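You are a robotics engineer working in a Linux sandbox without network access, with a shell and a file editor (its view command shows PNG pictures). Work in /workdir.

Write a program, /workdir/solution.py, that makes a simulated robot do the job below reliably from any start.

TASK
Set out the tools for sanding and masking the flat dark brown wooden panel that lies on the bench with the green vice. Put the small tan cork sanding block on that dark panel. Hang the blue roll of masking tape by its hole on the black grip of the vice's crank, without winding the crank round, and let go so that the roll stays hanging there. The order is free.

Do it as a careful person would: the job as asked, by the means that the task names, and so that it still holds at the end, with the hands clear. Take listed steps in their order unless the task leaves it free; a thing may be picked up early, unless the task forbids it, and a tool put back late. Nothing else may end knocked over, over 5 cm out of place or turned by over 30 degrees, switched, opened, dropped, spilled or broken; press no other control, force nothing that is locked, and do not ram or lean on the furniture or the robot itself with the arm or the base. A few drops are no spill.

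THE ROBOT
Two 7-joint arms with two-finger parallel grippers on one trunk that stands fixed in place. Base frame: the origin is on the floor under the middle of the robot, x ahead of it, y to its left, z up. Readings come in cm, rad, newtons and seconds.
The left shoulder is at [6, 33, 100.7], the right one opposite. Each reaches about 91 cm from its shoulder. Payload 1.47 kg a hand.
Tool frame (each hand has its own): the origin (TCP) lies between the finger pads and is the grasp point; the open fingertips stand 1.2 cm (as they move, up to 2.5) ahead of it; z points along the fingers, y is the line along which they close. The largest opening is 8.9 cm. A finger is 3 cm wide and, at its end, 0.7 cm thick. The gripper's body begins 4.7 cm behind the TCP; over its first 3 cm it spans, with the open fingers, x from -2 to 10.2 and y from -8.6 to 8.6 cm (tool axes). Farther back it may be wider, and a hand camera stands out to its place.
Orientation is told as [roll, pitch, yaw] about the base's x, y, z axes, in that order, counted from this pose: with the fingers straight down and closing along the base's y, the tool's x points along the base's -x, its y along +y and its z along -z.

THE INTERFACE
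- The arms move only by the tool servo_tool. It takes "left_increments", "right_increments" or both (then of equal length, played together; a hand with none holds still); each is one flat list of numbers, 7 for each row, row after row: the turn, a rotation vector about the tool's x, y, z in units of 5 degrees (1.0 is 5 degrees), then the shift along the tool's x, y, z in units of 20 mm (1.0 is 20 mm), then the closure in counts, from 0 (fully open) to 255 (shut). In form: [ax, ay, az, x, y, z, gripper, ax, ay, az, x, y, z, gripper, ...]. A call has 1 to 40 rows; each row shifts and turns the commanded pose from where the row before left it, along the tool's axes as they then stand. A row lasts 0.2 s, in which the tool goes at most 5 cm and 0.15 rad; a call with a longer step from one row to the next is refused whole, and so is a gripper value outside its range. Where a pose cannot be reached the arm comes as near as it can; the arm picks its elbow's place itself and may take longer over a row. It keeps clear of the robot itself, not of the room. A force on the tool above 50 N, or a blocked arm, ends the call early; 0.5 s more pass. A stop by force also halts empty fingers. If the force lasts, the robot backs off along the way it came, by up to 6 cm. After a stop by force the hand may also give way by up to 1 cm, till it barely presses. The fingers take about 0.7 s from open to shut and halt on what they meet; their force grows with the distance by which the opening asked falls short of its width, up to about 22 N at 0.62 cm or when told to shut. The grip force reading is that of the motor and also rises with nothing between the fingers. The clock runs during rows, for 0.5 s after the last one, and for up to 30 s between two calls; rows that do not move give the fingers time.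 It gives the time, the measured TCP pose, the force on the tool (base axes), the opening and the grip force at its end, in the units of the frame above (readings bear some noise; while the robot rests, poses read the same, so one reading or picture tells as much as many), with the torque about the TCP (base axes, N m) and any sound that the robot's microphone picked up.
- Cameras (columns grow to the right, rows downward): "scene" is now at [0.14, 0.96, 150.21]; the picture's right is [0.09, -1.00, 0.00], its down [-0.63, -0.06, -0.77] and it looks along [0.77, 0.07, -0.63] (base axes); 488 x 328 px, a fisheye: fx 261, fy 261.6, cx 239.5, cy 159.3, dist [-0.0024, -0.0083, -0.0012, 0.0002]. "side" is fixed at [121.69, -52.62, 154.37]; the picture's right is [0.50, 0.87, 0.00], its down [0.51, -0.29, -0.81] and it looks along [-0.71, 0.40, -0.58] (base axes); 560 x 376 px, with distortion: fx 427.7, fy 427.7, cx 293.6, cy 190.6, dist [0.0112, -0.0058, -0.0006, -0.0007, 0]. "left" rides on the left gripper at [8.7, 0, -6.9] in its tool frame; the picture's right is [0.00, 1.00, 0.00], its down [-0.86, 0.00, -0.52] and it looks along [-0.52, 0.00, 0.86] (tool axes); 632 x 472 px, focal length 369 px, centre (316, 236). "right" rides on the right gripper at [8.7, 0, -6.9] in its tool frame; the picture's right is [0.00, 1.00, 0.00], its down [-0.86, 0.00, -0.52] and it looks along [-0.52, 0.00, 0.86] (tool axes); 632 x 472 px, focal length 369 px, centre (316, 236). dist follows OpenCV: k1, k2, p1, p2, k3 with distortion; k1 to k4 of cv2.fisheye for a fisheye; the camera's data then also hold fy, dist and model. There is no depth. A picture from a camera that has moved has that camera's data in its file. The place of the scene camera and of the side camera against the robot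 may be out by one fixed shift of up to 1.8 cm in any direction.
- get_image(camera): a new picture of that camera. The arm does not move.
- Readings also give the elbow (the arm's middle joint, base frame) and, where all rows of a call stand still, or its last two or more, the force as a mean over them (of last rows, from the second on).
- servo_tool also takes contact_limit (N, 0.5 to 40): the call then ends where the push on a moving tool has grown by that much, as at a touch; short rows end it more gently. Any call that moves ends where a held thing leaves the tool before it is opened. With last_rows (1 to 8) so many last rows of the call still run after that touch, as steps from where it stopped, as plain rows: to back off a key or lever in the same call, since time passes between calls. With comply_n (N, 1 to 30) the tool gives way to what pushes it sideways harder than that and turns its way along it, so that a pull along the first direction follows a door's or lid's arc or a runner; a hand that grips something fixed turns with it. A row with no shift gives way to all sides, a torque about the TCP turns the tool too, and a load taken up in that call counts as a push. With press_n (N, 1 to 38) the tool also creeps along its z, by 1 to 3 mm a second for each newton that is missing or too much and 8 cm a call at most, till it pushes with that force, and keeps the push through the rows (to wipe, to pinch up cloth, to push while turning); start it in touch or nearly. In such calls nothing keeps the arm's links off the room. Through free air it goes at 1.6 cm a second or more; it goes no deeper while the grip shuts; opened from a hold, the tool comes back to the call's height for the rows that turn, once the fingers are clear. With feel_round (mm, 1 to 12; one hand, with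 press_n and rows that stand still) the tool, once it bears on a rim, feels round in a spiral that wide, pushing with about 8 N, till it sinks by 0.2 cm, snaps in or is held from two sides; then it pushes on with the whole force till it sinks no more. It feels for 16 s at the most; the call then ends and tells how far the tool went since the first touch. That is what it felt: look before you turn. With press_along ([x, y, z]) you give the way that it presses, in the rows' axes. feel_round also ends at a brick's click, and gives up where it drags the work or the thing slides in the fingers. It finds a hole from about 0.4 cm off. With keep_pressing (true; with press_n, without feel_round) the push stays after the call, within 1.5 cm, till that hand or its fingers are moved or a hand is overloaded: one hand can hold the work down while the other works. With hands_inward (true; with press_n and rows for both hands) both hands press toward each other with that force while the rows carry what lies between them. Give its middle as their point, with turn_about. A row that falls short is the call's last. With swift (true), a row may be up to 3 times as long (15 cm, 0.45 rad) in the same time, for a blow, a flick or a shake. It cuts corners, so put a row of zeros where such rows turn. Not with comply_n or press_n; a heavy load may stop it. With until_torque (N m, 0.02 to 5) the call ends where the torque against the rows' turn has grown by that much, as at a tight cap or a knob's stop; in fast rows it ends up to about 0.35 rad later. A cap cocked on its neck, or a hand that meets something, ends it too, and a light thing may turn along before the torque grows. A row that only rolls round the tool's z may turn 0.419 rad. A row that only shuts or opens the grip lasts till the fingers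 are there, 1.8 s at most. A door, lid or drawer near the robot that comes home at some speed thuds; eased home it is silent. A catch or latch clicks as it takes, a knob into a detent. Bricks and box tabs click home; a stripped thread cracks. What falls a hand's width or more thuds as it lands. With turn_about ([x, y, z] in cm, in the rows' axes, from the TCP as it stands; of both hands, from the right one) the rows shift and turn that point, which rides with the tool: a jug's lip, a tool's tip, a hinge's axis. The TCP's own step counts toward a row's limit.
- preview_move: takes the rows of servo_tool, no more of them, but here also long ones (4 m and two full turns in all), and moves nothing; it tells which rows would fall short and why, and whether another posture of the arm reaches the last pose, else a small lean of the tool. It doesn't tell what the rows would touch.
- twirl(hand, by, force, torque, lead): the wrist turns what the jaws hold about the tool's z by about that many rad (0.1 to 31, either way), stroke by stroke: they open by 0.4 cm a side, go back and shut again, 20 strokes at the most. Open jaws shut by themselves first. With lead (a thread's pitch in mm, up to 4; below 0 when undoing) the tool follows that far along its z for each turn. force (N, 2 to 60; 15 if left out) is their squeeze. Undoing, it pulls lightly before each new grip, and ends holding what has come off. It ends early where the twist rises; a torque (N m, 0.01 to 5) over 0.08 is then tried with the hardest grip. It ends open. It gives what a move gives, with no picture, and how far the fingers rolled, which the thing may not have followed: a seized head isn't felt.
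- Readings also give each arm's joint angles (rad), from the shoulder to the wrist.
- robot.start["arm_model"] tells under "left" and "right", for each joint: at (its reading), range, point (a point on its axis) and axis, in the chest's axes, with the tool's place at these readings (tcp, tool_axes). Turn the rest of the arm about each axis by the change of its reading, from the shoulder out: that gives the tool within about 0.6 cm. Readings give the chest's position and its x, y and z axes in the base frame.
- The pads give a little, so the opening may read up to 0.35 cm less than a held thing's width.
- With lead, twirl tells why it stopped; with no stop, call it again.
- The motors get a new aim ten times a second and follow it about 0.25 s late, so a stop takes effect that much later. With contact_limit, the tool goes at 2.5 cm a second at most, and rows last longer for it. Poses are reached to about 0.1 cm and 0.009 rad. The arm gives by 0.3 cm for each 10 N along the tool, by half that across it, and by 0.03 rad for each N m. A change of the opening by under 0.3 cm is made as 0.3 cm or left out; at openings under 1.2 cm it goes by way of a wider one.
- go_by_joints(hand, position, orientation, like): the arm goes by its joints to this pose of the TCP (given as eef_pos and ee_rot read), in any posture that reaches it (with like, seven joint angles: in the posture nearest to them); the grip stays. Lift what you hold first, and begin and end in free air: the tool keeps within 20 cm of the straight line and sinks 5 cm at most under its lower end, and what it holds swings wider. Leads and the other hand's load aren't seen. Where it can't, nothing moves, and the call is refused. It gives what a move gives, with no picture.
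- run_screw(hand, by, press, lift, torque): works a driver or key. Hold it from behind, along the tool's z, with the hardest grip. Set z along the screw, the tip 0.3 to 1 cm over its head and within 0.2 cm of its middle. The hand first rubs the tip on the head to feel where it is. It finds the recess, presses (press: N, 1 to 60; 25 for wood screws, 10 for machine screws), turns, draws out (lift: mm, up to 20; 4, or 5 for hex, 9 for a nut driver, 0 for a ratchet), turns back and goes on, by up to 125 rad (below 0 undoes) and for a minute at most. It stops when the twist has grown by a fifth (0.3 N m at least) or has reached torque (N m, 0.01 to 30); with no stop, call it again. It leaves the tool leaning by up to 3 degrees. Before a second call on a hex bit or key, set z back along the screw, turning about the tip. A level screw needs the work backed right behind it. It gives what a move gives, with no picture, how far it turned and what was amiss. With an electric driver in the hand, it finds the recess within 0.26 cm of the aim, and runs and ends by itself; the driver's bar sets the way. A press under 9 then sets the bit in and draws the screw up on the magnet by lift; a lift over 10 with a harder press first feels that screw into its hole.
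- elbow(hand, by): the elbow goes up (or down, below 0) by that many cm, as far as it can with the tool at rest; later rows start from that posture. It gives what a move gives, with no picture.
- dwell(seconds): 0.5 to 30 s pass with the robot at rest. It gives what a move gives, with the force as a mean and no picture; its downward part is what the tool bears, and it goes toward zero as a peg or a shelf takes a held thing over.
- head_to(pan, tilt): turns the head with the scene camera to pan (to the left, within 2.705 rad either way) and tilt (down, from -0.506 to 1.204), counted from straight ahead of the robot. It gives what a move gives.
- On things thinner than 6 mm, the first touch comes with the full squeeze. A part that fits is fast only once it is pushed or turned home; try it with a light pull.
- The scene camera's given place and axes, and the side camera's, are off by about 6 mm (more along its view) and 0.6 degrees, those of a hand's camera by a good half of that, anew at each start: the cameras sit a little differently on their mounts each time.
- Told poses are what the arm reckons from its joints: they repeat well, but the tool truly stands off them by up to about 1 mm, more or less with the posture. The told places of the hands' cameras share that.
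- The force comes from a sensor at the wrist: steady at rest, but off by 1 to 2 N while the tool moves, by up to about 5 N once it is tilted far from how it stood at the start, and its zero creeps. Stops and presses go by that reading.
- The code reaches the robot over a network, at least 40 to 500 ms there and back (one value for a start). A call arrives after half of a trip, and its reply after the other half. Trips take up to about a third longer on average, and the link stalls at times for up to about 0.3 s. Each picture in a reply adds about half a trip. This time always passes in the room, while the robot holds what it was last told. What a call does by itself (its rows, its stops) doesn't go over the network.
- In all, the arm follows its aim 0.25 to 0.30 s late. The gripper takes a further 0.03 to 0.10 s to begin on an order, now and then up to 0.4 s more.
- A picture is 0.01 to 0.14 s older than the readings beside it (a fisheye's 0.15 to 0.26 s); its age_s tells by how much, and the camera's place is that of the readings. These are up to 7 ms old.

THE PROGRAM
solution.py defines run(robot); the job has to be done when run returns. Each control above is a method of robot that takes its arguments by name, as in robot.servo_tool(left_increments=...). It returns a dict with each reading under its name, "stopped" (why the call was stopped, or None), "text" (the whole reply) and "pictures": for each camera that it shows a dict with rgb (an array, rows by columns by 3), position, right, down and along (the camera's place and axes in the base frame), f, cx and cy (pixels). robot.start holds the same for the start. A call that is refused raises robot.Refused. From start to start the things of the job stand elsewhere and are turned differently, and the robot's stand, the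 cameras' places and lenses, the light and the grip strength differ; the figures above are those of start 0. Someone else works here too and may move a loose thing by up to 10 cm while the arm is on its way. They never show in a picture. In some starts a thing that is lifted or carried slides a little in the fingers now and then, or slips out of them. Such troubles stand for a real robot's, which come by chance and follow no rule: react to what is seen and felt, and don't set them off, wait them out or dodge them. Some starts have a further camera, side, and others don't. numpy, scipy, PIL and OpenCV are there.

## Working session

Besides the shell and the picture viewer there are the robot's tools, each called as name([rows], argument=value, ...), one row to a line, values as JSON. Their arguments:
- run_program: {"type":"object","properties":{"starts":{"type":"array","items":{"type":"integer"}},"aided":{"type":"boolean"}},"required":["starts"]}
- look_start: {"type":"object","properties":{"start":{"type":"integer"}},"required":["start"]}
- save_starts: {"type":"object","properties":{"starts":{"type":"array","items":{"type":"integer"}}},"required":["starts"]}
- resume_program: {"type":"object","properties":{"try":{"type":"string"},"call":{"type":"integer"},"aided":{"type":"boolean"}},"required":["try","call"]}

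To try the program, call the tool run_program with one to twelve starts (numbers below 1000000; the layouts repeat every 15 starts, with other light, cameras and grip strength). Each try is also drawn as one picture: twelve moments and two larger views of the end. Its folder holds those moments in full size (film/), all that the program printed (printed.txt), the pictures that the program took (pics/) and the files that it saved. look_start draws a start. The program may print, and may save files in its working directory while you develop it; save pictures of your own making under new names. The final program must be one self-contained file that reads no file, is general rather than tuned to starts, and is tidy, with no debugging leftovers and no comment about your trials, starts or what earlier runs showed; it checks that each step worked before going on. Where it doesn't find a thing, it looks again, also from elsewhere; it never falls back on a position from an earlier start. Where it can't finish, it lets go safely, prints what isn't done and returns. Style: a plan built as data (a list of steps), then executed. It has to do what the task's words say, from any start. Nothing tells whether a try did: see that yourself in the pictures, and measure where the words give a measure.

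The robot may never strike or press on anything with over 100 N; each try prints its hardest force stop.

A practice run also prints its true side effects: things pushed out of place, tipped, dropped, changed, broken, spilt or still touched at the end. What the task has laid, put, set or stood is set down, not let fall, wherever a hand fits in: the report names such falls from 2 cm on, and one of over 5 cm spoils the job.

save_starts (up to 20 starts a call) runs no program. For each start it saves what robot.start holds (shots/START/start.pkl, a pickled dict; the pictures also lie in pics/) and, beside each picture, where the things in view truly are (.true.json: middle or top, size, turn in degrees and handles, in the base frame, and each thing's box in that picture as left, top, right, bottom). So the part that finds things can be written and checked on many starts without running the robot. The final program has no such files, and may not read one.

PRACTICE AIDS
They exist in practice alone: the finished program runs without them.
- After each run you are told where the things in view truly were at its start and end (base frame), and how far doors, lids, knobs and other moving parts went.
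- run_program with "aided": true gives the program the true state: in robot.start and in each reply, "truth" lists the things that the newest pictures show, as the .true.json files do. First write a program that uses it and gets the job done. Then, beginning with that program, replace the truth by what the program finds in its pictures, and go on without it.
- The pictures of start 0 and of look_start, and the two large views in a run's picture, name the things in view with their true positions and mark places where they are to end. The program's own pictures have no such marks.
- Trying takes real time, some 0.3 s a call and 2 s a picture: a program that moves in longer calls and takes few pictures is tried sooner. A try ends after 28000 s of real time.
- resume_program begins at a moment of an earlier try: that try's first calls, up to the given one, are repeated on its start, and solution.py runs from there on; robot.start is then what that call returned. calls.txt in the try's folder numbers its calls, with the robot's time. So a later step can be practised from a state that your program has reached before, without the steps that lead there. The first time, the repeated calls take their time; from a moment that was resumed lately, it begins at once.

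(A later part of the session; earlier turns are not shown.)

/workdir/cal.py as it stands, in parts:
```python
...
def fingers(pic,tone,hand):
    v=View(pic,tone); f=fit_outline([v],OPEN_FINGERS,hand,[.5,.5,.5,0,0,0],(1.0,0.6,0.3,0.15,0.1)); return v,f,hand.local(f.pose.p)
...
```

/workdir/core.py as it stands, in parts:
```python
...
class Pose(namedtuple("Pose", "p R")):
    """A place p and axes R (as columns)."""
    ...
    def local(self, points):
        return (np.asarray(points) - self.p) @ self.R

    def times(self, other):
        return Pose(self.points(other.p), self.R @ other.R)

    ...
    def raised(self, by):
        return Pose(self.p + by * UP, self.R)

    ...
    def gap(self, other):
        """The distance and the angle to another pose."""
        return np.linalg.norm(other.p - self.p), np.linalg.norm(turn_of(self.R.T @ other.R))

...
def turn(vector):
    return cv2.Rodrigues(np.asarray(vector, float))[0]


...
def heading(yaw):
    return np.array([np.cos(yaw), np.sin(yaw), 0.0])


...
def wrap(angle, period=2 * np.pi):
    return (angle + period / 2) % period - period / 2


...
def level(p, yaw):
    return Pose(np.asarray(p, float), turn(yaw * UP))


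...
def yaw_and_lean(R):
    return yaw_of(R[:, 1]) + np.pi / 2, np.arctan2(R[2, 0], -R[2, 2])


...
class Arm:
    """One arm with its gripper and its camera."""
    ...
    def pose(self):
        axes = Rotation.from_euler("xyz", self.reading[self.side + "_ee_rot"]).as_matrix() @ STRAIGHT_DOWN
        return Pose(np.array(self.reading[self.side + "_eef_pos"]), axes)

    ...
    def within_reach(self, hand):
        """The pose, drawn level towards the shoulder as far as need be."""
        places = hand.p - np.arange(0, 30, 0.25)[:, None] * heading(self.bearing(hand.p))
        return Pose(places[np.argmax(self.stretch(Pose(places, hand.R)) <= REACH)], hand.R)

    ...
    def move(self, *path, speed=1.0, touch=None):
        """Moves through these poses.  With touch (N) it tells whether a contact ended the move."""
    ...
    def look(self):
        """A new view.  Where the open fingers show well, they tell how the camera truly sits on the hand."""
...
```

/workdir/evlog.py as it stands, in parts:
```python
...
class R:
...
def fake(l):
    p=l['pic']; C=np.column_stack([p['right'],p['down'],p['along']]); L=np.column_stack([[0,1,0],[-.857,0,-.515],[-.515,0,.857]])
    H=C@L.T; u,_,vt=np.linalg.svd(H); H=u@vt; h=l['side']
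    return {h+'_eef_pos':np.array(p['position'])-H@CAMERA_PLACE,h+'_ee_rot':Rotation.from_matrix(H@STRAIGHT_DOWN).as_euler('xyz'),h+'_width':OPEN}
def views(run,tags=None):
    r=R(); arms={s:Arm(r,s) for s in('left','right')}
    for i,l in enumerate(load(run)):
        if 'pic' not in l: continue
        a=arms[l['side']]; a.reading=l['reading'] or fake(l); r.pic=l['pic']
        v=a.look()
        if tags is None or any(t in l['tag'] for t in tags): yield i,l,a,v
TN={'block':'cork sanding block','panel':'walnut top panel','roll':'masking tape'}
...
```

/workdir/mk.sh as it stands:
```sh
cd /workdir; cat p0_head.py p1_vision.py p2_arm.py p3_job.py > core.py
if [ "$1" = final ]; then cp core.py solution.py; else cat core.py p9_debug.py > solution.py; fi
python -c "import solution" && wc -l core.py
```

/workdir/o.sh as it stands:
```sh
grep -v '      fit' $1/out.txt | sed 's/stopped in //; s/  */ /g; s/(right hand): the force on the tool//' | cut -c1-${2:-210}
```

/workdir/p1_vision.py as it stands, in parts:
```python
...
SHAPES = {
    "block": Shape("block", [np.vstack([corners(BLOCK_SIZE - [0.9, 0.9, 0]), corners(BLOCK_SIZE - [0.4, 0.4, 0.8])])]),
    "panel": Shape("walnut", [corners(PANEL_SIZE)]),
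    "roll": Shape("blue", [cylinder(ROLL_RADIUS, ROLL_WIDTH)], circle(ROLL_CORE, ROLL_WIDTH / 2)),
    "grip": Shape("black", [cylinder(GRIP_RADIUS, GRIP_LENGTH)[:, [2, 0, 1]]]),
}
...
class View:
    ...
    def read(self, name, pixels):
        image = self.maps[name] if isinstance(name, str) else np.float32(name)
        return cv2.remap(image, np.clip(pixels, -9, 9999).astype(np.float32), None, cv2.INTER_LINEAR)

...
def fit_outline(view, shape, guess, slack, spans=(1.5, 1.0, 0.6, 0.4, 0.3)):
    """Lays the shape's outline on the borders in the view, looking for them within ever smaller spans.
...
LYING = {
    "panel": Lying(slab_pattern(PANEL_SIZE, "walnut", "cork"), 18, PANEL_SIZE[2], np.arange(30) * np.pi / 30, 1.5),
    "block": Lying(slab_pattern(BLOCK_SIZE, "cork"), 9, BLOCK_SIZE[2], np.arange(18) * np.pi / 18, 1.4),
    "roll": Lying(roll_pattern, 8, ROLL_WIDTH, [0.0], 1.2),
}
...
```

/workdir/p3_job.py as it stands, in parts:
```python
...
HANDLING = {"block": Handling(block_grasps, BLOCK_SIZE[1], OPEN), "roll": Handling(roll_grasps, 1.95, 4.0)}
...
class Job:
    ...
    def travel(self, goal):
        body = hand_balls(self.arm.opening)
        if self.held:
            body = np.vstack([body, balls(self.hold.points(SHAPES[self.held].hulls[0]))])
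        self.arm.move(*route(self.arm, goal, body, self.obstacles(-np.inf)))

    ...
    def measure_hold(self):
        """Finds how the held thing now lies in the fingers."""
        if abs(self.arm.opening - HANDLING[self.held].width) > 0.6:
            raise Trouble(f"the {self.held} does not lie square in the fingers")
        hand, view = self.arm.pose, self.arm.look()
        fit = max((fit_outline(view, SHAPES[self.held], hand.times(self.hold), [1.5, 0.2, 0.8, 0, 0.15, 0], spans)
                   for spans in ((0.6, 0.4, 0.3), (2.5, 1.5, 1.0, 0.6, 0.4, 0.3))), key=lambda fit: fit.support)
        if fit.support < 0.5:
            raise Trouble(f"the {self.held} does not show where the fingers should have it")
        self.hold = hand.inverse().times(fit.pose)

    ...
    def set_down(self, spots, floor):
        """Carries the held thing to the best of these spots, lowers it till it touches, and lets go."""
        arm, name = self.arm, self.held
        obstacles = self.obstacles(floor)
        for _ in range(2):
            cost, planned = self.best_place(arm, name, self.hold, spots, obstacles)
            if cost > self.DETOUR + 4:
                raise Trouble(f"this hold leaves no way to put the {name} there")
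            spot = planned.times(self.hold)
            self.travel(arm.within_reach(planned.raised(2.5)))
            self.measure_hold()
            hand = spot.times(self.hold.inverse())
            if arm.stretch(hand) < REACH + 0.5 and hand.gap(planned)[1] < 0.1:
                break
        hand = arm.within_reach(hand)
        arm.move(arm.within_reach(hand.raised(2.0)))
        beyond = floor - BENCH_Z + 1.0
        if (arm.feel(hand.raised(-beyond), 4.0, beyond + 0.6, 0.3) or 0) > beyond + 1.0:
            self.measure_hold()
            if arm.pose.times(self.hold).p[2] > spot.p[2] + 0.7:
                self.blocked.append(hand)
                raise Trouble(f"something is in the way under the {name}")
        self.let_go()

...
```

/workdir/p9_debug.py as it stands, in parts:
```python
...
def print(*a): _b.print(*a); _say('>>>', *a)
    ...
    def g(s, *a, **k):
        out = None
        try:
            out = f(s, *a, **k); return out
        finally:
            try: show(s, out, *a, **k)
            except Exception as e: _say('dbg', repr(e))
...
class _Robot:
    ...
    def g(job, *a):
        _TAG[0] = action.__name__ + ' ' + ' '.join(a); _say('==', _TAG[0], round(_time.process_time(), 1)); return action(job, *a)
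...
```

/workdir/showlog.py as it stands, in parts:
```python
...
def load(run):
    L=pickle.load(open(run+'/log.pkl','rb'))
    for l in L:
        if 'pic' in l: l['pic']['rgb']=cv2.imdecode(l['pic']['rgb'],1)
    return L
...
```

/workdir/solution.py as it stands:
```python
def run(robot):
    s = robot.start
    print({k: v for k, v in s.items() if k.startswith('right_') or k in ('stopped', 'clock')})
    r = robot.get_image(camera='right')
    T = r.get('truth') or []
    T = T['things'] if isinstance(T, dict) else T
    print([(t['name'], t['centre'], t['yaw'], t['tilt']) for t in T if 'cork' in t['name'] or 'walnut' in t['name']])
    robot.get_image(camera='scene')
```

View /workdir/v/a.png

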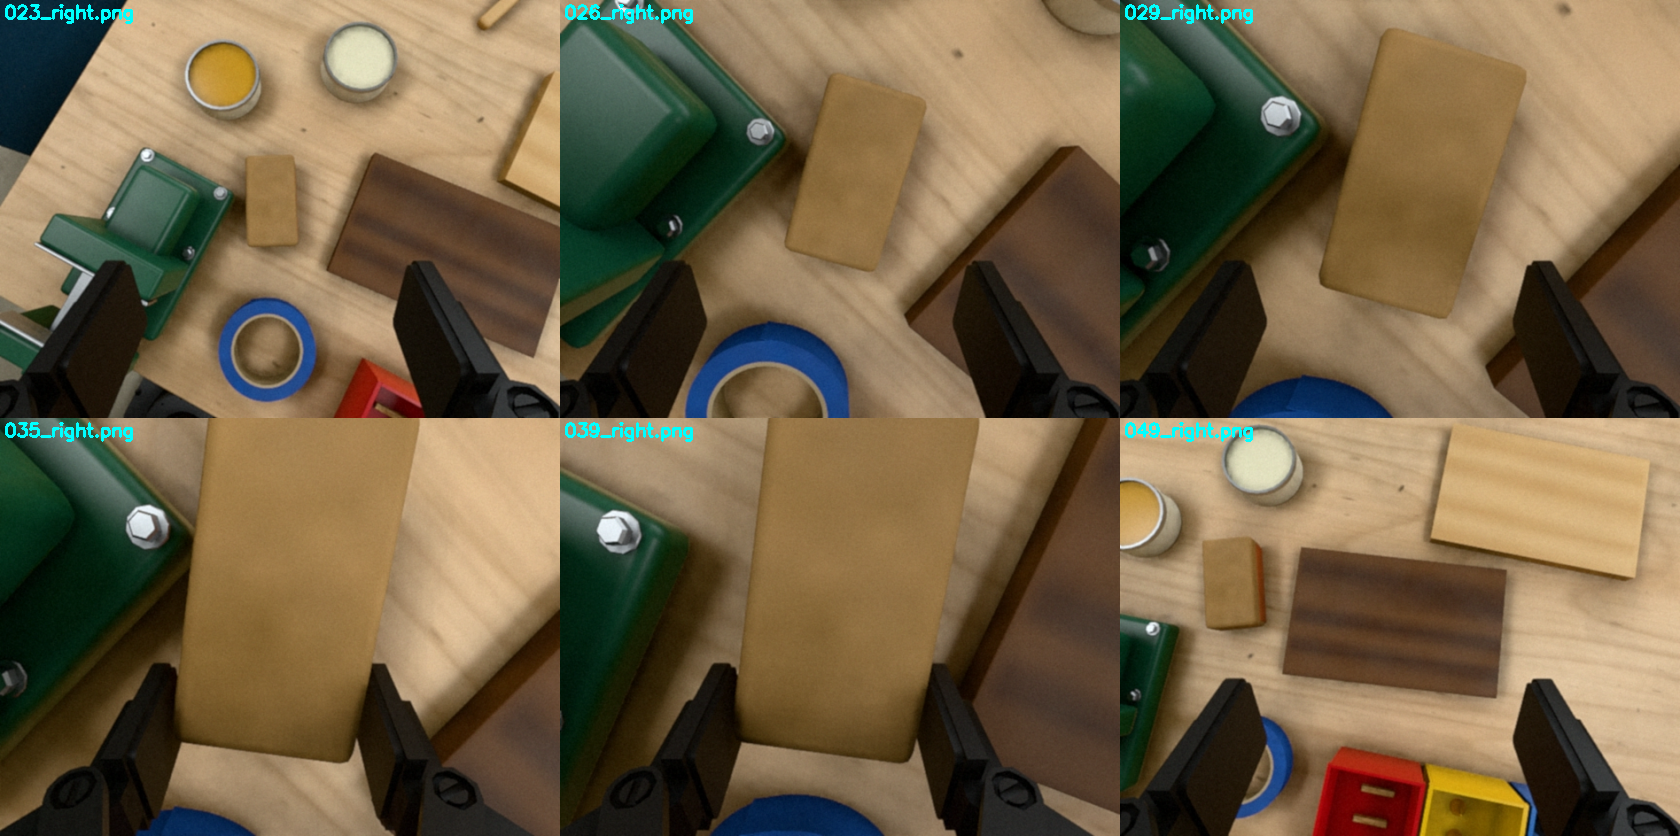

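```bash
cd /workdir && python - <<'EOF'
s=open('p3_job.py').read()
s=s.replace('''        hand, view = self.arm.pose, self.arm.look()
        fit = max((fit_outline(view, SHAPES[self.held], hand.times(self.hold), [1.5, 0.2, 0.8, 0, 0.15, 0], spans)
''','''        hand, view, slack = self.arm.pose, self.arm.look(), [1.5, 0.2, 0.8, 0, 0.15, 0.04]
        fit = max((fit_outline(view, SHAPES[self.held], hand.times(self.hold), slack, spans)
''')
s=s.replace('''        """Carries the held thing to the best of these spots, lowers it till it touches, and lets go."""
        arm, name = self.arm, self.held
''','''        """Carries the held thing to the best of these spots, lowers it till it touches, and lets go.

        The last stretch is made by feel from higher than the thing is tall, as it may slide down in the fingers.
        """
        arm, name = self.arm, self.held
        hover = LYING[name].height + 0.7
''')
s=s.replace("self.travel(arm.within_reach(planned.raised(2.5)))","self.travel(arm.within_reach(planned.raised(hover)))")
s=s.replace("arm.move(arm.within_reach(hand.raised(2.0)))\n        beyond","arm.move(arm.within_reach(hand.raised(hover)))\n        beyond")
open('p3_job.py','w').write(s)
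EOF
sh mk.sh; cat > evskew.py <<'EOF'
import json,glob
from evlog import *
r=R(); a=Arm(r,'right')
for f in sorted(glob.glob('runs/026_start1011/pics/*right.png'))[1:12]:
    p=json.load(open(f[:-3]+'json')); p['rgb']=cv2.imread(f)[...,::-1].copy(); r.pic=p
    a.reading=fake(dict(pic=p,side='right')); n=int(f[-13:-10])
    if n>=35: a.reading['right_width']=6.4
    v=a.look()
    if n>=35:
        h=a.pose; y,l=yaw_and_lean(h.R); g=level(h.p+4*heading(y)+[0,0,-.83],y)
        for sl in (0,0.04,0.1):
            for sp in ((0.6,0.4,0.3),(2.5,1.5,1.0,0.6,0.4,0.3)):
                ft=fit_outline(v,SHAPES['block'],g,[1.5,.2,.8,0,.15,sl],sp); print(n,sl,len(sp),g.local(ft.pose.p),round(float(wrap(ft.pose.yaw-y)),2),'%.2f %.2f'%ft[1:])
EOF
python evskew.py
cat > evhold.py <<'EOF'
import sys
from evlog import *
from multiprocessing import Pool
cv2.setNumThreads(1)
def one(run):
    out=[]
    for i,l,a,v in views(run,('pick_up','lay_on','carry','hang_on')):
        for name in ('block','roll'):
            t=l['truth'].get(TN[name])
            if not t or abs(a.opening-HANDLING[name].width)>.35 or np.linalg.norm(a.pose.p-t['centre'])>7: continue
            y,le=yaw_and_lean(a.pose.R)
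            if name=='block':
                if t['tilt']>2: continue
                P=level(t['centre'],y+wrap(np.radians(t['yaw']+90)-y,np.pi))
            else:
                if 2<t['tilt']<87: continue
                P=Pose(np.array(t['centre']),level([0,0,0],y).R@turn([0,-np.pi/2*(t['tilt']>45),0]))
            r=[name=='roll']
            for sl in (0,0.04):
                f=max((fit_outline(v,SHAPES[name],Pose(P.p+P.R@[.4,0,.3],P.R),[1.5,.2,.8,0,.15,sl],sp) for sp in ((0.6,0.4,0.3),(2.5,1.5,1.0,0.6,0.4,0.3))),key=lambda f:f.support)
                r+=[f.support,*f.pose.gap(P)]
            out.append(r)
    return out
if __name__=='__main__':
    with Pool(2) as p: A=np.array(sum(p.map(one,sys.argv[1:]),[]))
    np.set_printoptions(precision=3)
    for k in (0,1): S=A[A[:,0]==k,1:]; print(k,len(S)); print(np.percentile(S,[0,5,50,95,100],axis=0))
EOF
python evhold.py runs/025_start* runs/021_start* runs/024_start*
```

```text
1228 core.py
35 0 3 [-0.14 -0.11  0.5 ] 0.0 0.24 0.51
35 0 6 [ 0.86 -0.35 -0.01] 0.0 0.55 0.53
35 0.04 3 [-0.3  -0.12  0.55] -0.02 0.25 0.50
35 0.04 6 [ 0.5  -0.42 -0.24] -0.05 0.76 0.53
35 0.1 3 [-0.62 -0.07  0.39] -0.11 0.39 0.53
35 0.1 6 [ 0.6  -0.5  -0.68] -0.15 1.00 0.57
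39 0 3 [-0.08 -0.1   0.54] 0.0 0.24 0.53
39 0 6 [ 0.85 -0.34  0.04] 0.0 0.55 0.53
39 0.04 3 [-0.17 -0.13  0.57] -0.02 0.23 0.54
39 0.04 6 [ 0.48 -0.46 -0.35] -0.05 0.76 0.53
39 0.1 3 [-0.75 -0.11  0.26] -0.11 0.26 0.65
39 0.1 6 [ 0.57 -0.53 -0.73] -0.15 1.00 0.56
0 58
[[0.814 0.043 0.    0.829 0.039 0.002]
 [0.882 0.055 0.002 0.879 0.052 0.004]
 [0.968 0.167 0.02  0.966 0.164 0.019]
 [1.    0.403 0.076 1.    0.406 0.083]
 [1.    0.455 0.115 1.    0.476 0.119]]
1 76
[[0.797 0.105 0.    0.793 0.105 0.   ]
 [0.846 0.164 0.    0.841 0.163 0.001]
 [0.925 0.256 0.004 0.925 0.258 0.004]
 [1.    0.355 0.012 1.    0.356 0.012]
 [1.    0.392 0.022 1.    0.391 0.021]]
```

```bash
cd /workdir && sed -i 's/\[1.5, 0.2, 0.8, 0, 0.15, 0.04\]/[1.5, 0.2, 0.8, 0, 0.15, 0.1]/' p3_job.py && sed -i 's/for sl in (0,0.04)/for sl in (0,0.1)/' evhold.py && sh mk.sh && python evhold.py runs/025_start* runs/021_start* runs/024_start* && sed -n '/def set_down/,/def still_holds/p' p3_job.py
```

```text
1228 core.py
0 58
[[0.814 0.043 0.    0.829 0.037 0.003]
 [0.882 0.055 0.002 0.884 0.053 0.005]
 [0.968 0.167 0.02  0.967 0.158 0.021]
 [1.    0.403 0.076 1.    0.368 0.081]
 [1.    0.455 0.115 1.    0.513 0.118]]
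1 76
[[0.797 0.105 0.    0.797 0.104 0.001]
 [0.846 0.164 0.    0.848 0.164 0.001]
 [0.925 0.256 0.004 0.925 0.257 0.005]
 [1.    0.355 0.012 1.    0.358 0.013]
 [1.    0.392 0.022 1.    0.389 0.022]]
    def set_down(self, spots, floor):
        """Carries the held thing to the best of these spots, lowers it till it touches, and lets go.

        The last stretch is made by feel from higher than the thing is tall, as it may slide down in the fingers.
        """
        arm, name = self.arm, self.held
        hover = LYING[name].height + 0.7
        obstacles = self.obstacles(floor)
        for _ in range(2):
            cost, planned = self.best_place(arm, name, self.hold, spots, obstacles)
            if cost > self.DETOUR + 4:
                raise Trouble(f"this hold leaves no way to put the {name} there")
            spot = planned.times(self.hold)
            self.travel(arm.within_reach(planned.raised(hover)))
            self.measure_hold()
            hand = spot.times(self.hold.inverse())
            if arm.stretch(hand) < REACH + 0.5 and hand.gap(planned)[1] < 0.1:
                break
        hand = arm.within_reach(hand)
        arm.move(arm.within_reach(hand.raised(hover)))
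        beyond = floor - BENCH_Z + 1.0
        if (arm.feel(hand.raised(-beyond), 4.0, beyond + 0.6, 0.3) or 0) > beyond + 1.0:
            self.measure_hold()
            if arm.pose.times(self.hold).p[2] > spot.p[2] + 0.7:
                self.blocked.append(hand)
                raise Trouble(f"something is in the way under the {name}")
        self.let_go()

    def still_holds(self):
```

run_program(starts=[253,254,259,261,265], aided=true)

```text
start 253: the program ran to its end; ended at 101 s after 65 calls; force stops 0; side effects: none; picture: runs/029_start253/film.png
truly, at the start (base frame, cm): cork sanding block middle [90.0, -7.4, 89.7], turned -86.0 degrees; walnut top panel middle [84.3, -30.4, 88.9], turned 74.0 degrees; masking tape middle [67.0, -1.1, 89.2], turned 4.0 degrees; bench vice crank middle [49.9, 15.0, 97.3], turned to 0.0 degrees (shut 0.0, open 2400.0); bench vice jaw middle [57.8, 15.0, 95.4], slid to 0.0 (shut 0.0, open 6.0); wooden dowel middle [58.5, -20.0, 88.7], turned -90.0 degrees; brass spike middle [58.5, -31.1, 89.5], turned -90.0 degrees; parts bin middle [62.5, -20.7, 91.6], turned -90.0 degrees; wooden dowel middle [62.0, -21.1, 88.7], turned -90.0 degrees; brass spike middle [62.0, -31.2, 89.5], turned -90.0 degrees; parts bin middle [62.5, -31.2, 91.6], turned -90.0 degrees; wooden dowel middle [65.5, -21.3, 88.7], turned -90.0 degrees; brass spike middle [65.5, -31.0, 89.5], turned -90.0 degrees; rubber foot middle [58.5, -41.7, 88.8], turned -90.0 degrees
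truly, at the end (base frame, cm): cork sanding block middle [84.2, -30.6, 91.5], turned -47.0 degrees; walnut top panel middle [84.3, -30.4, 88.9], turned 74.0 degrees; masking tape middle [47.6, 15.0, 97.2], turned -94.0 degrees
truly, parts that move: bench vice crank turns from 0 (shut) to 2400 (open) degrees: 0 at the start, 0 to 0 on the way, 0 at the end; bench vice jaw slides from 0 (shut) to 60 (open) mm: 0 at the start, 0 to 0 on the way, 0 at the end; first woofer screw slides from 0 (shut) to 14 (open) mm: 0 at the start, 0 to 0 on the way, 0 at the end; fourth woofer screw slides from 0 (shut) to 14 (open) mm: 0 at the start, 0 to 0 on the way, 0 at the end
Done: get ready and find the vice
Done: put the cork block on the dark panel
Done: hang the roll of tape on the crank's grip
Done: take the hands clear

start 254: the program ran to its end; ended at 212 s after 129 calls; force stops 0; side effects: none; picture: runs/029_start254/film.png
truly, at the start (base frame, cm): cork sanding block middle [53.3, -65.6, 89.7], turned -35.0 degrees; walnut top panel middle [33.8, -84.7, 88.9], turned -153.0 degrees; masking tape middle [44.2, -47.9, 89.2], turned 69.0 degrees; parts bin middle [25.2, -63.2, 91.6], turned -135.0 degrees; wooden dowel middle [22.9, -59.9, 88.7], turned -135.0 degrees; wooden dowel middle [24.6, -63.1, 88.7], turned -135.0 degrees; wooden dowel middle [26.9, -65.7, 88.7], turned -135.0 degrees; bench vice crank middle [49.4, -21.1, 97.3], turned to 0.0 degrees (shut 0.0, open 2400.0); parts bin middle [17.7, -70.6, 91.6], turned -135.0 degrees; brass spike middle [20.0, -72.6, 89.5], turned -135.0 degrees; brass spike middle [17.4, -70.3, 89.5], turned -135.0 degrees; brass spike middle [15.0, -67.7, 89.5], turned -135.0 degrees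; bench vice jaw middle [55.0, -26.7, 95.4], slid to 0.0 (shut 0.0, open 6.0); parts bin middle [10.3, -78.1, 91.6], turned -135.0 degrees; rubber foot middle [12.9, -79.7, 88.8], turned -135.0 degrees; wax tin middle [71.5, -58.6, 89.6], turned 45.0 degrees
truly, at the end (base frame, cm): cork sanding block middle [33.8, -84.6, 91.5], turned 27.0 degrees; walnut top panel middle [33.8, -84.7, 88.9], turned -153.0 degrees; masking tape middle [47.7, -19.4, 97.3], turned 44.0 degrees; parts bin middle [25.2, -63.2, 91.6], turned -135.0 degrees; wooden dowel middle [22.9, -59.9, 88.7], turned -135.0 degrees; wooden dowel middle [24.6, -63.1, 88.7], turned -135.0 degrees; wooden dowel middle [26.9, -65.7, 88.7], turned -135.0 degrees
truly, parts that move: bench vice crank turns from 0 (shut) to 2400 (open) degrees: 0 at the start, 0 to 0 on the way, 0 at the end; bench vice jaw slides from 0 (shut) to 60 (open) mm: 0 at the start, 0 to 0 on the way, 0 at the end; first woofer screw slides from 0 (shut) to 14 (open) mm: 0 at the start, 0 to 0 on the way, 0 at the end; fourth woofer screw slides from 0 (shut) to 14 (open) mm: 0 at the start, 0 to 0 on the way, 0 at the end
While trying to put the cork block on the dark panel: the block has moved
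While trying to put the cork block on the dark panel: the block slid down in the fingers
While trying to put the cork block on the dark panel: stopped in row 8 (right hand): the held thing left the tool; the commanded pose is now the measured one
While trying to put the cork block on the dark panel: the hand met something on its way down to the block
Done: get ready and find the vice
Done: put the cork block on the dark panel
Done: hang the roll of tape on the crank's grip
Done: take the hands clear

start 259: the program ran to its end; ended at 103 s after 67 calls; force stops 0; side effects: none; picture: runs/029_start259/film.png
truly, at the start (base frame, cm): cork sanding block middle [65.8, -61.2, 89.7], turned 4.0 degrees; walnut top panel middle [32.5, -84.7, 88.9], turned -124.0 degrees; masking tape middle [52.2, -44.3, 89.2], turned -55.0 degrees; bench vice crank middle [49.4, -21.1, 97.3], turned to 0.0 degrees (shut 0.0, open 2400.0); bench vice jaw middle [55.0, -26.7, 95.4], slid to 0.0 (shut 0.0, open 6.0); parts bin middle [30.0, -58.4, 91.6], turned -135.0 degrees; parts bin middle [22.6, -65.8, 91.6], turned -135.0 degrees; wax tin middle [76.3, -53.8, 89.6], turned 45.0 degrees; glue pot middle [73.5, -70.8, 89.6], turned 45.0 degrees
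truly, at the end (base frame, cm): cork sanding block middle [32.2, -84.9, 91.5], turned 12.0 degrees; walnut top panel middle [32.5, -84.7, 88.9], turned -124.0 degrees; masking tape middle [47.8, -19.6, 97.2], turned -137.0 degrees; parts bin middle [30.0, -58.4, 91.6], turned -135.0 degrees; wooden dowel middle [27.7, -55.1, 88.7], turned -135.0 degrees; wooden dowel middle [29.4, -58.3, 88.7], turned -135.0 degrees; wooden dowel middle [31.7, -60.9, 88.7], turned -135.0 degrees; parts bin middle [22.6, -65.8, 91.6], turned -135.0 degrees; brass spike middle [24.8, -67.8, 89.5], turned -135.0 degrees; brass spike middle [22.2, -65.5, 89.5], turned -135.0 degrees; brass spike middle [19.8, -62.9, 89.5], turned -135.0 degrees; bench vice jaw middle [55.0, -26.7, 95.4], slid to 0.0 (shut 0.0, open 6.0)
truly, parts that move: bench vice crank turns from 0 (shut) to 2400 (open) degrees: 0 at the start, 0 to 0 on the way, 0 at the end; bench vice jaw slides from 0 (shut) to 60 (open) mm: 0 at the start, 0 to 0 on the way, 0 at the end; first woofer screw slides from 0 (shut) to 14 (open) mm: 0 at the start, 0 to 0 on the way, 0 at the end; fourth woofer screw slides from 0 (shut) to 14 (open) mm: 0 at the start, 0 to 0 on the way, 0 at the end; second woofer screw slides from 0 (shut) to 14 (open) mm: 0 at the start, 0 to 0 on the way, 0 at the end; third woofer screw slides from 0 (shut) to 14 (open) mm: 0 at the start, 0 to 0 on the way, 0 at the end
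Done: get ready and find the vice
Done: put the cork block on the dark panel
Done: hang the roll of tape on the crank's grip
Done: take the hands clear

start 261: the program ran to its end; ended at 133 s after 76 calls; force stops 0; side effects: none; picture: runs/029_start261/film.png
truly, at the start (base frame, cm): cork sanding block middle [76.1, 4.3, 89.7], turned -60.0 degrees; walnut top panel middle [80.8, -17.9, 88.9], turned 95.0 degrees; masking tape middle [60.5, -3.4, 89.2], turned 138.0 degrees; bench vice crank middle [44.9, 15.0, 97.3], turned to 0.0 degrees (shut 0.0, open 2400.0); bench vice jaw middle [52.8, 15.0, 95.4], slid to 0.0 (shut 0.0, open 6.0); wooden dowel middle [53.5, -18.5, 88.7], turned -90.0 degrees; parts bin middle [57.5, -19.2, 91.6], turned -90.0 degrees; wooden dowel middle [57.0, -19.6, 88.7], turned -90.0 degrees; brass spike middle [53.5, -29.6, 89.5], turned -90.0 degrees; wooden dowel middle [60.5, -19.8, 88.7], turned -90.0 degrees; parts bin middle [57.5, -29.7, 91.6], turned -90.0 degrees; brass spike middle [57.0, -29.7, 89.5], turned -90.0 degrees; brass spike middle [60.5, -29.5, 89.5], turned -90.0 degrees; rubber foot middle [53.5, -40.2, 88.8], turned -90.0 degrees; parts bin middle [57.5, -40.2, 91.6], turned -90.0 degrees; rubber foot middle [57.0, -40.8, 88.8], turned -90.0 degrees
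truly, at the end (base frame, cm): cork sanding block middle [80.9, -17.9, 91.5], turned -85.0 degrees; walnut top panel middle [80.8, -17.9, 88.9], turned 95.0 degrees; masking tape middle [42.9, 15.0, 97.2], turned 89.0 degrees; rubber foot middle [53.5, -40.2, 88.8], turned -90.0 degrees
truly, parts that move: bench vice crank turns from 0 (shut) to 2400 (open) degrees: 0 at the start, 0 to 0 on the way, 0 at the end; bench vice jaw slides from 0 (shut) to 60 (open) mm: 0 at the start, 0 to 0 on the way, 0 at the end
While trying to put the cork block on the dark panel: the block has moved
Done: get ready and find the vice
Done: put the cork block on the dark panel
Done: hang the roll of tape on the crank's grip
Done: take the hands clear

start 265: the program ran to its end; ended at 206 s after 120 calls; force stops 0; side effects: none; picture: runs/029_start265/film.png
truly, at the start (base frame, cm): cork sanding block middle [93.1, -12.4, 89.7], turned 98.0 degrees; walnut top panel middle [77.1, -33.6, 88.9], turned 99.0 degrees; masking tape middle [68.8, -9.4, 89.2], turned -133.0 degrees; bench vice crank middle [44.9, 15.0, 97.3], turned to 0.0 degrees (shut 0.0, open 2400.0); bench vice jaw middle [52.8, 15.0, 95.4], slid to 0.0 (shut 0.0, open 6.0); wooden dowel middle [53.5, -23.7, 88.7], turned -90.0 degrees; parts bin middle [57.5, -24.4, 91.6], turned -90.0 degrees; wooden dowel middle [57.0, -24.8, 88.7], turned -90.0 degrees; brass spike middle [53.5, -34.8, 89.5], turned -90.0 degrees; wooden dowel middle [60.5, -25.0, 88.7], turned -90.0 degrees; parts bin middle [57.5, -34.9, 91.6], turned -90.0 degrees; brass spike middle [57.0, -34.9, 89.5], turned -90.0 degrees; brass spike middle [60.5, -34.7, 89.5], turned -90.0 degrees; rubber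 foot middle [53.5, -45.4, 88.8], turned -90.0 degrees
truly, at the end (base frame, cm): cork sanding block middle [76.1, -33.5, 91.5], turned 98.0 degrees; walnut top panel middle [77.1, -33.6, 88.9], turned 99.0 degrees; masking tape middle [42.6, 15.0, 97.2], turned -90.0 degrees; rubber foot middle [53.5, -45.4, 88.8], turned -90.0 degrees; parts bin middle [57.5, -45.4, 91.6], turned -90.0 degrees; rubber foot middle [57.0, -46.0, 88.8], turned -90.0 degrees
truly, parts that move: bench vice crank turns from 0 (shut) to 2400 (open) degrees: 0 at the start, 0 to 0 on the way, 0 at the end; bench vice jaw slides from 0 (shut) to 60 (open) mm: 0 at the start, 0 to 0 on the way, 0 at the end; fourth woofer screw slides from 0 (shut) to 14 (open) mm: 0 at the start, 0 to 0 on the way, 0 at the end
While trying to put the cork block on the dark panel: stopped in row 10 (right hand): the held thing left the tool; the commanded pose is now the measured one
While trying to put the cork block on the dark panel: stopped in row 12 (right hand): the held thing left the tool; the commanded pose is now the measured one
While trying to put the cork block on the dark panel: the block slid down in the fingers
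Done: get ready and find the vice
Done: put the cork block on the dark panel
Done: hang the roll of tape on the crank's grip
Done: take the hands clear
```

```bash
cd /workdir && sh o.sh runs/029_start254 175 | grep -v "swing\|survey\|^== locate\|choose_arm" | sed "s/q=\[[^]]*\]//; s/, ('waln.*//" | grep -B14 -A12 "met something"; echo; grep -h -A8 "== lay_on" runs/029_start2{53,59,61,65}/out.txt | grep "changed by" | sed "s/q=\[[^]]*\]//; s/stopped.*err/err/" | cut -c1-140
```

```text
 move t=100.5 r p=[ 51.26 -64.47 119.01] yl=[0.61 0.01]  F=[0.0, -0.2, 0.0] w=0.0 err [-0.01 -0.03 0.01] top 119.0
 grip 8.88 8.87
 look 23 [('cork', [60.3, -69.8, 89.7], -40.0, 0)
 look 24 [('cork', [60.3, -69.8, 89.7], -40.0, 0)
== pick_up block 5.6
 grasp right 0.0 [ 60.18 -69.73 90.53] [0.88 0. ] 8.88 [0. 0. 0.83]
 grip 8.88 8.87
 move t=113.4 r p=[ 60.23 -69.81 100.5 ] yl=[0.88 0.01]  F=[0.0, 0.2, 0.1] w=8.87 err [ 0.05 -0.08 -0.03] top 119.0
 look 26 [('cork', [60.3, -69.8, 89.7], -40.0, 0)
 move t=115.2 r p=[ 60.21 -69.88 94.32] yl=[ 0.87 -0.01]  F=[0.1, 0.0, 0.4] w=8.87 err [-0.03 -0.03 -0.01] top 94.3
 look 27 [('cork', [60.3, -69.8, 89.7], -40.0, 0)
 move t=116.5 r p=[ 60.29 -69.83 94.06] yl=[ 0.88 -0. ]  F=[0.0, 0.0, 0.0] w=8.87 err [0.05 0.03 0.03] top 94.0
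 move t=118.6 r p=[ 60.3 -69.83 91.71] yl=[0.88 0. ]  F=[-0.3, 0.0, 0.7] w=8.87 row 3  changed by as much as was asked; the err [0.06 0
 move t=120.0 r p=[ 60.38 -69.86 91.71] yl=[0.88 0. ]  F=[-0.4, 0.4, 1.1] w=8.87 row 4  changed by as much as was asked; the err [ 0.1
>>> While trying to put the cork block on the dark panel: the hand met something on its way down to the block
 move t=121.7 r p=[ 60.24 -69.8 99.67] yl=[0.87 0. ]  F=[0.2, -0.1, -0.1] w=8.87 err [-0.14 0.06 -0.04] top 99.7
 move t=124.9 r p=[ 51.38 -63.81 119.04] yl=[0.87 0. ]  F=[0.2, -0.1, -0.1] w=8.87 err [ 0.04 -0.04 0.04] top 119.0
 look 28 [('cork', [60.3, -69.8, 89.7], -40.0, 0)
 look 29 [('cork', [60.3, -69.8, 89.7], -40.0, 0)
== pick_up block 6.5
 grasp right 0.6 [ 59.29 -70.78 90.71] [4.02 0.13] 8.88 [-1.52 -0. 0.81]
 grip 8.88 8.87
 move t=137.0 r p=[ 59.3 -70.79 100.77] yl=[4.02 0.14]  F=[-0.1, 0.2, 0.5] w=8.87 err [ 0.01 -0.01 0.06] top 119.0
 look 31 [('cork', [60.3, -69.8, 89.7], -40.0, 0)
 move t=138.9 r p=[ 59.38 -70.73 94.41] yl=[4.02 0.13]  F=[-0.2, 0.4, 0.4] w=8.87 err [-0.04 0.03 -0.1 ] top 94.5
 look 32 [('cork', [60.3, -69.8, 89.7], -40.0, 0)
 move t=140.3 r p=[ 59.35 -70.91 94.2 ] yl=[4.02 0.13]  F=[0.1, 0.0, 0.1] w=8.87 err [-0.02 -0.09 -0.01] top 94.2

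  move t=46.1 r p=[ 82.63 -32.03  92.81] yl=[0.76 0.81]  F=[0.6, -0.3, 0.5] w=6.21 err [0.05 0.05 2.83] top 90.0
  move t=49.9 r p=[ 32.18 -85.04  92.52] yl=[-1.37 -0.03]  F=[-0.2, 0.0, 0.6] w=6.21 err [-0.04 -0.07  2.64] top 89.9
  move t=70.1 r p=[ 80.59 -18.    92.91] yl=[0.09 0.79]  F=[-0.5, -1.0, 1.5] w=6.2 err [0.02 0.02 2.77] top 90.1
  move t=140.4 r p=[ 76.19 -33.49  92.81] yl=[0.14 0.05]  F=[0.1, 0.1, -0.7] w=6.21 err [-0.48 -0.02  2.87] top 89.9
```

```bash
cd /workdir && sh mk.sh final && awk 'length>120{print FILENAME": "FNR}' solution.py; grep -c -i "truth\|pickle\|_say" solution.py; cp solution.py final_candidate.py; md5sum solution.py
```

```text
1228 core.py
0
7f8f37695b752bb8c9b546277cc8e7ba  solution.py
```

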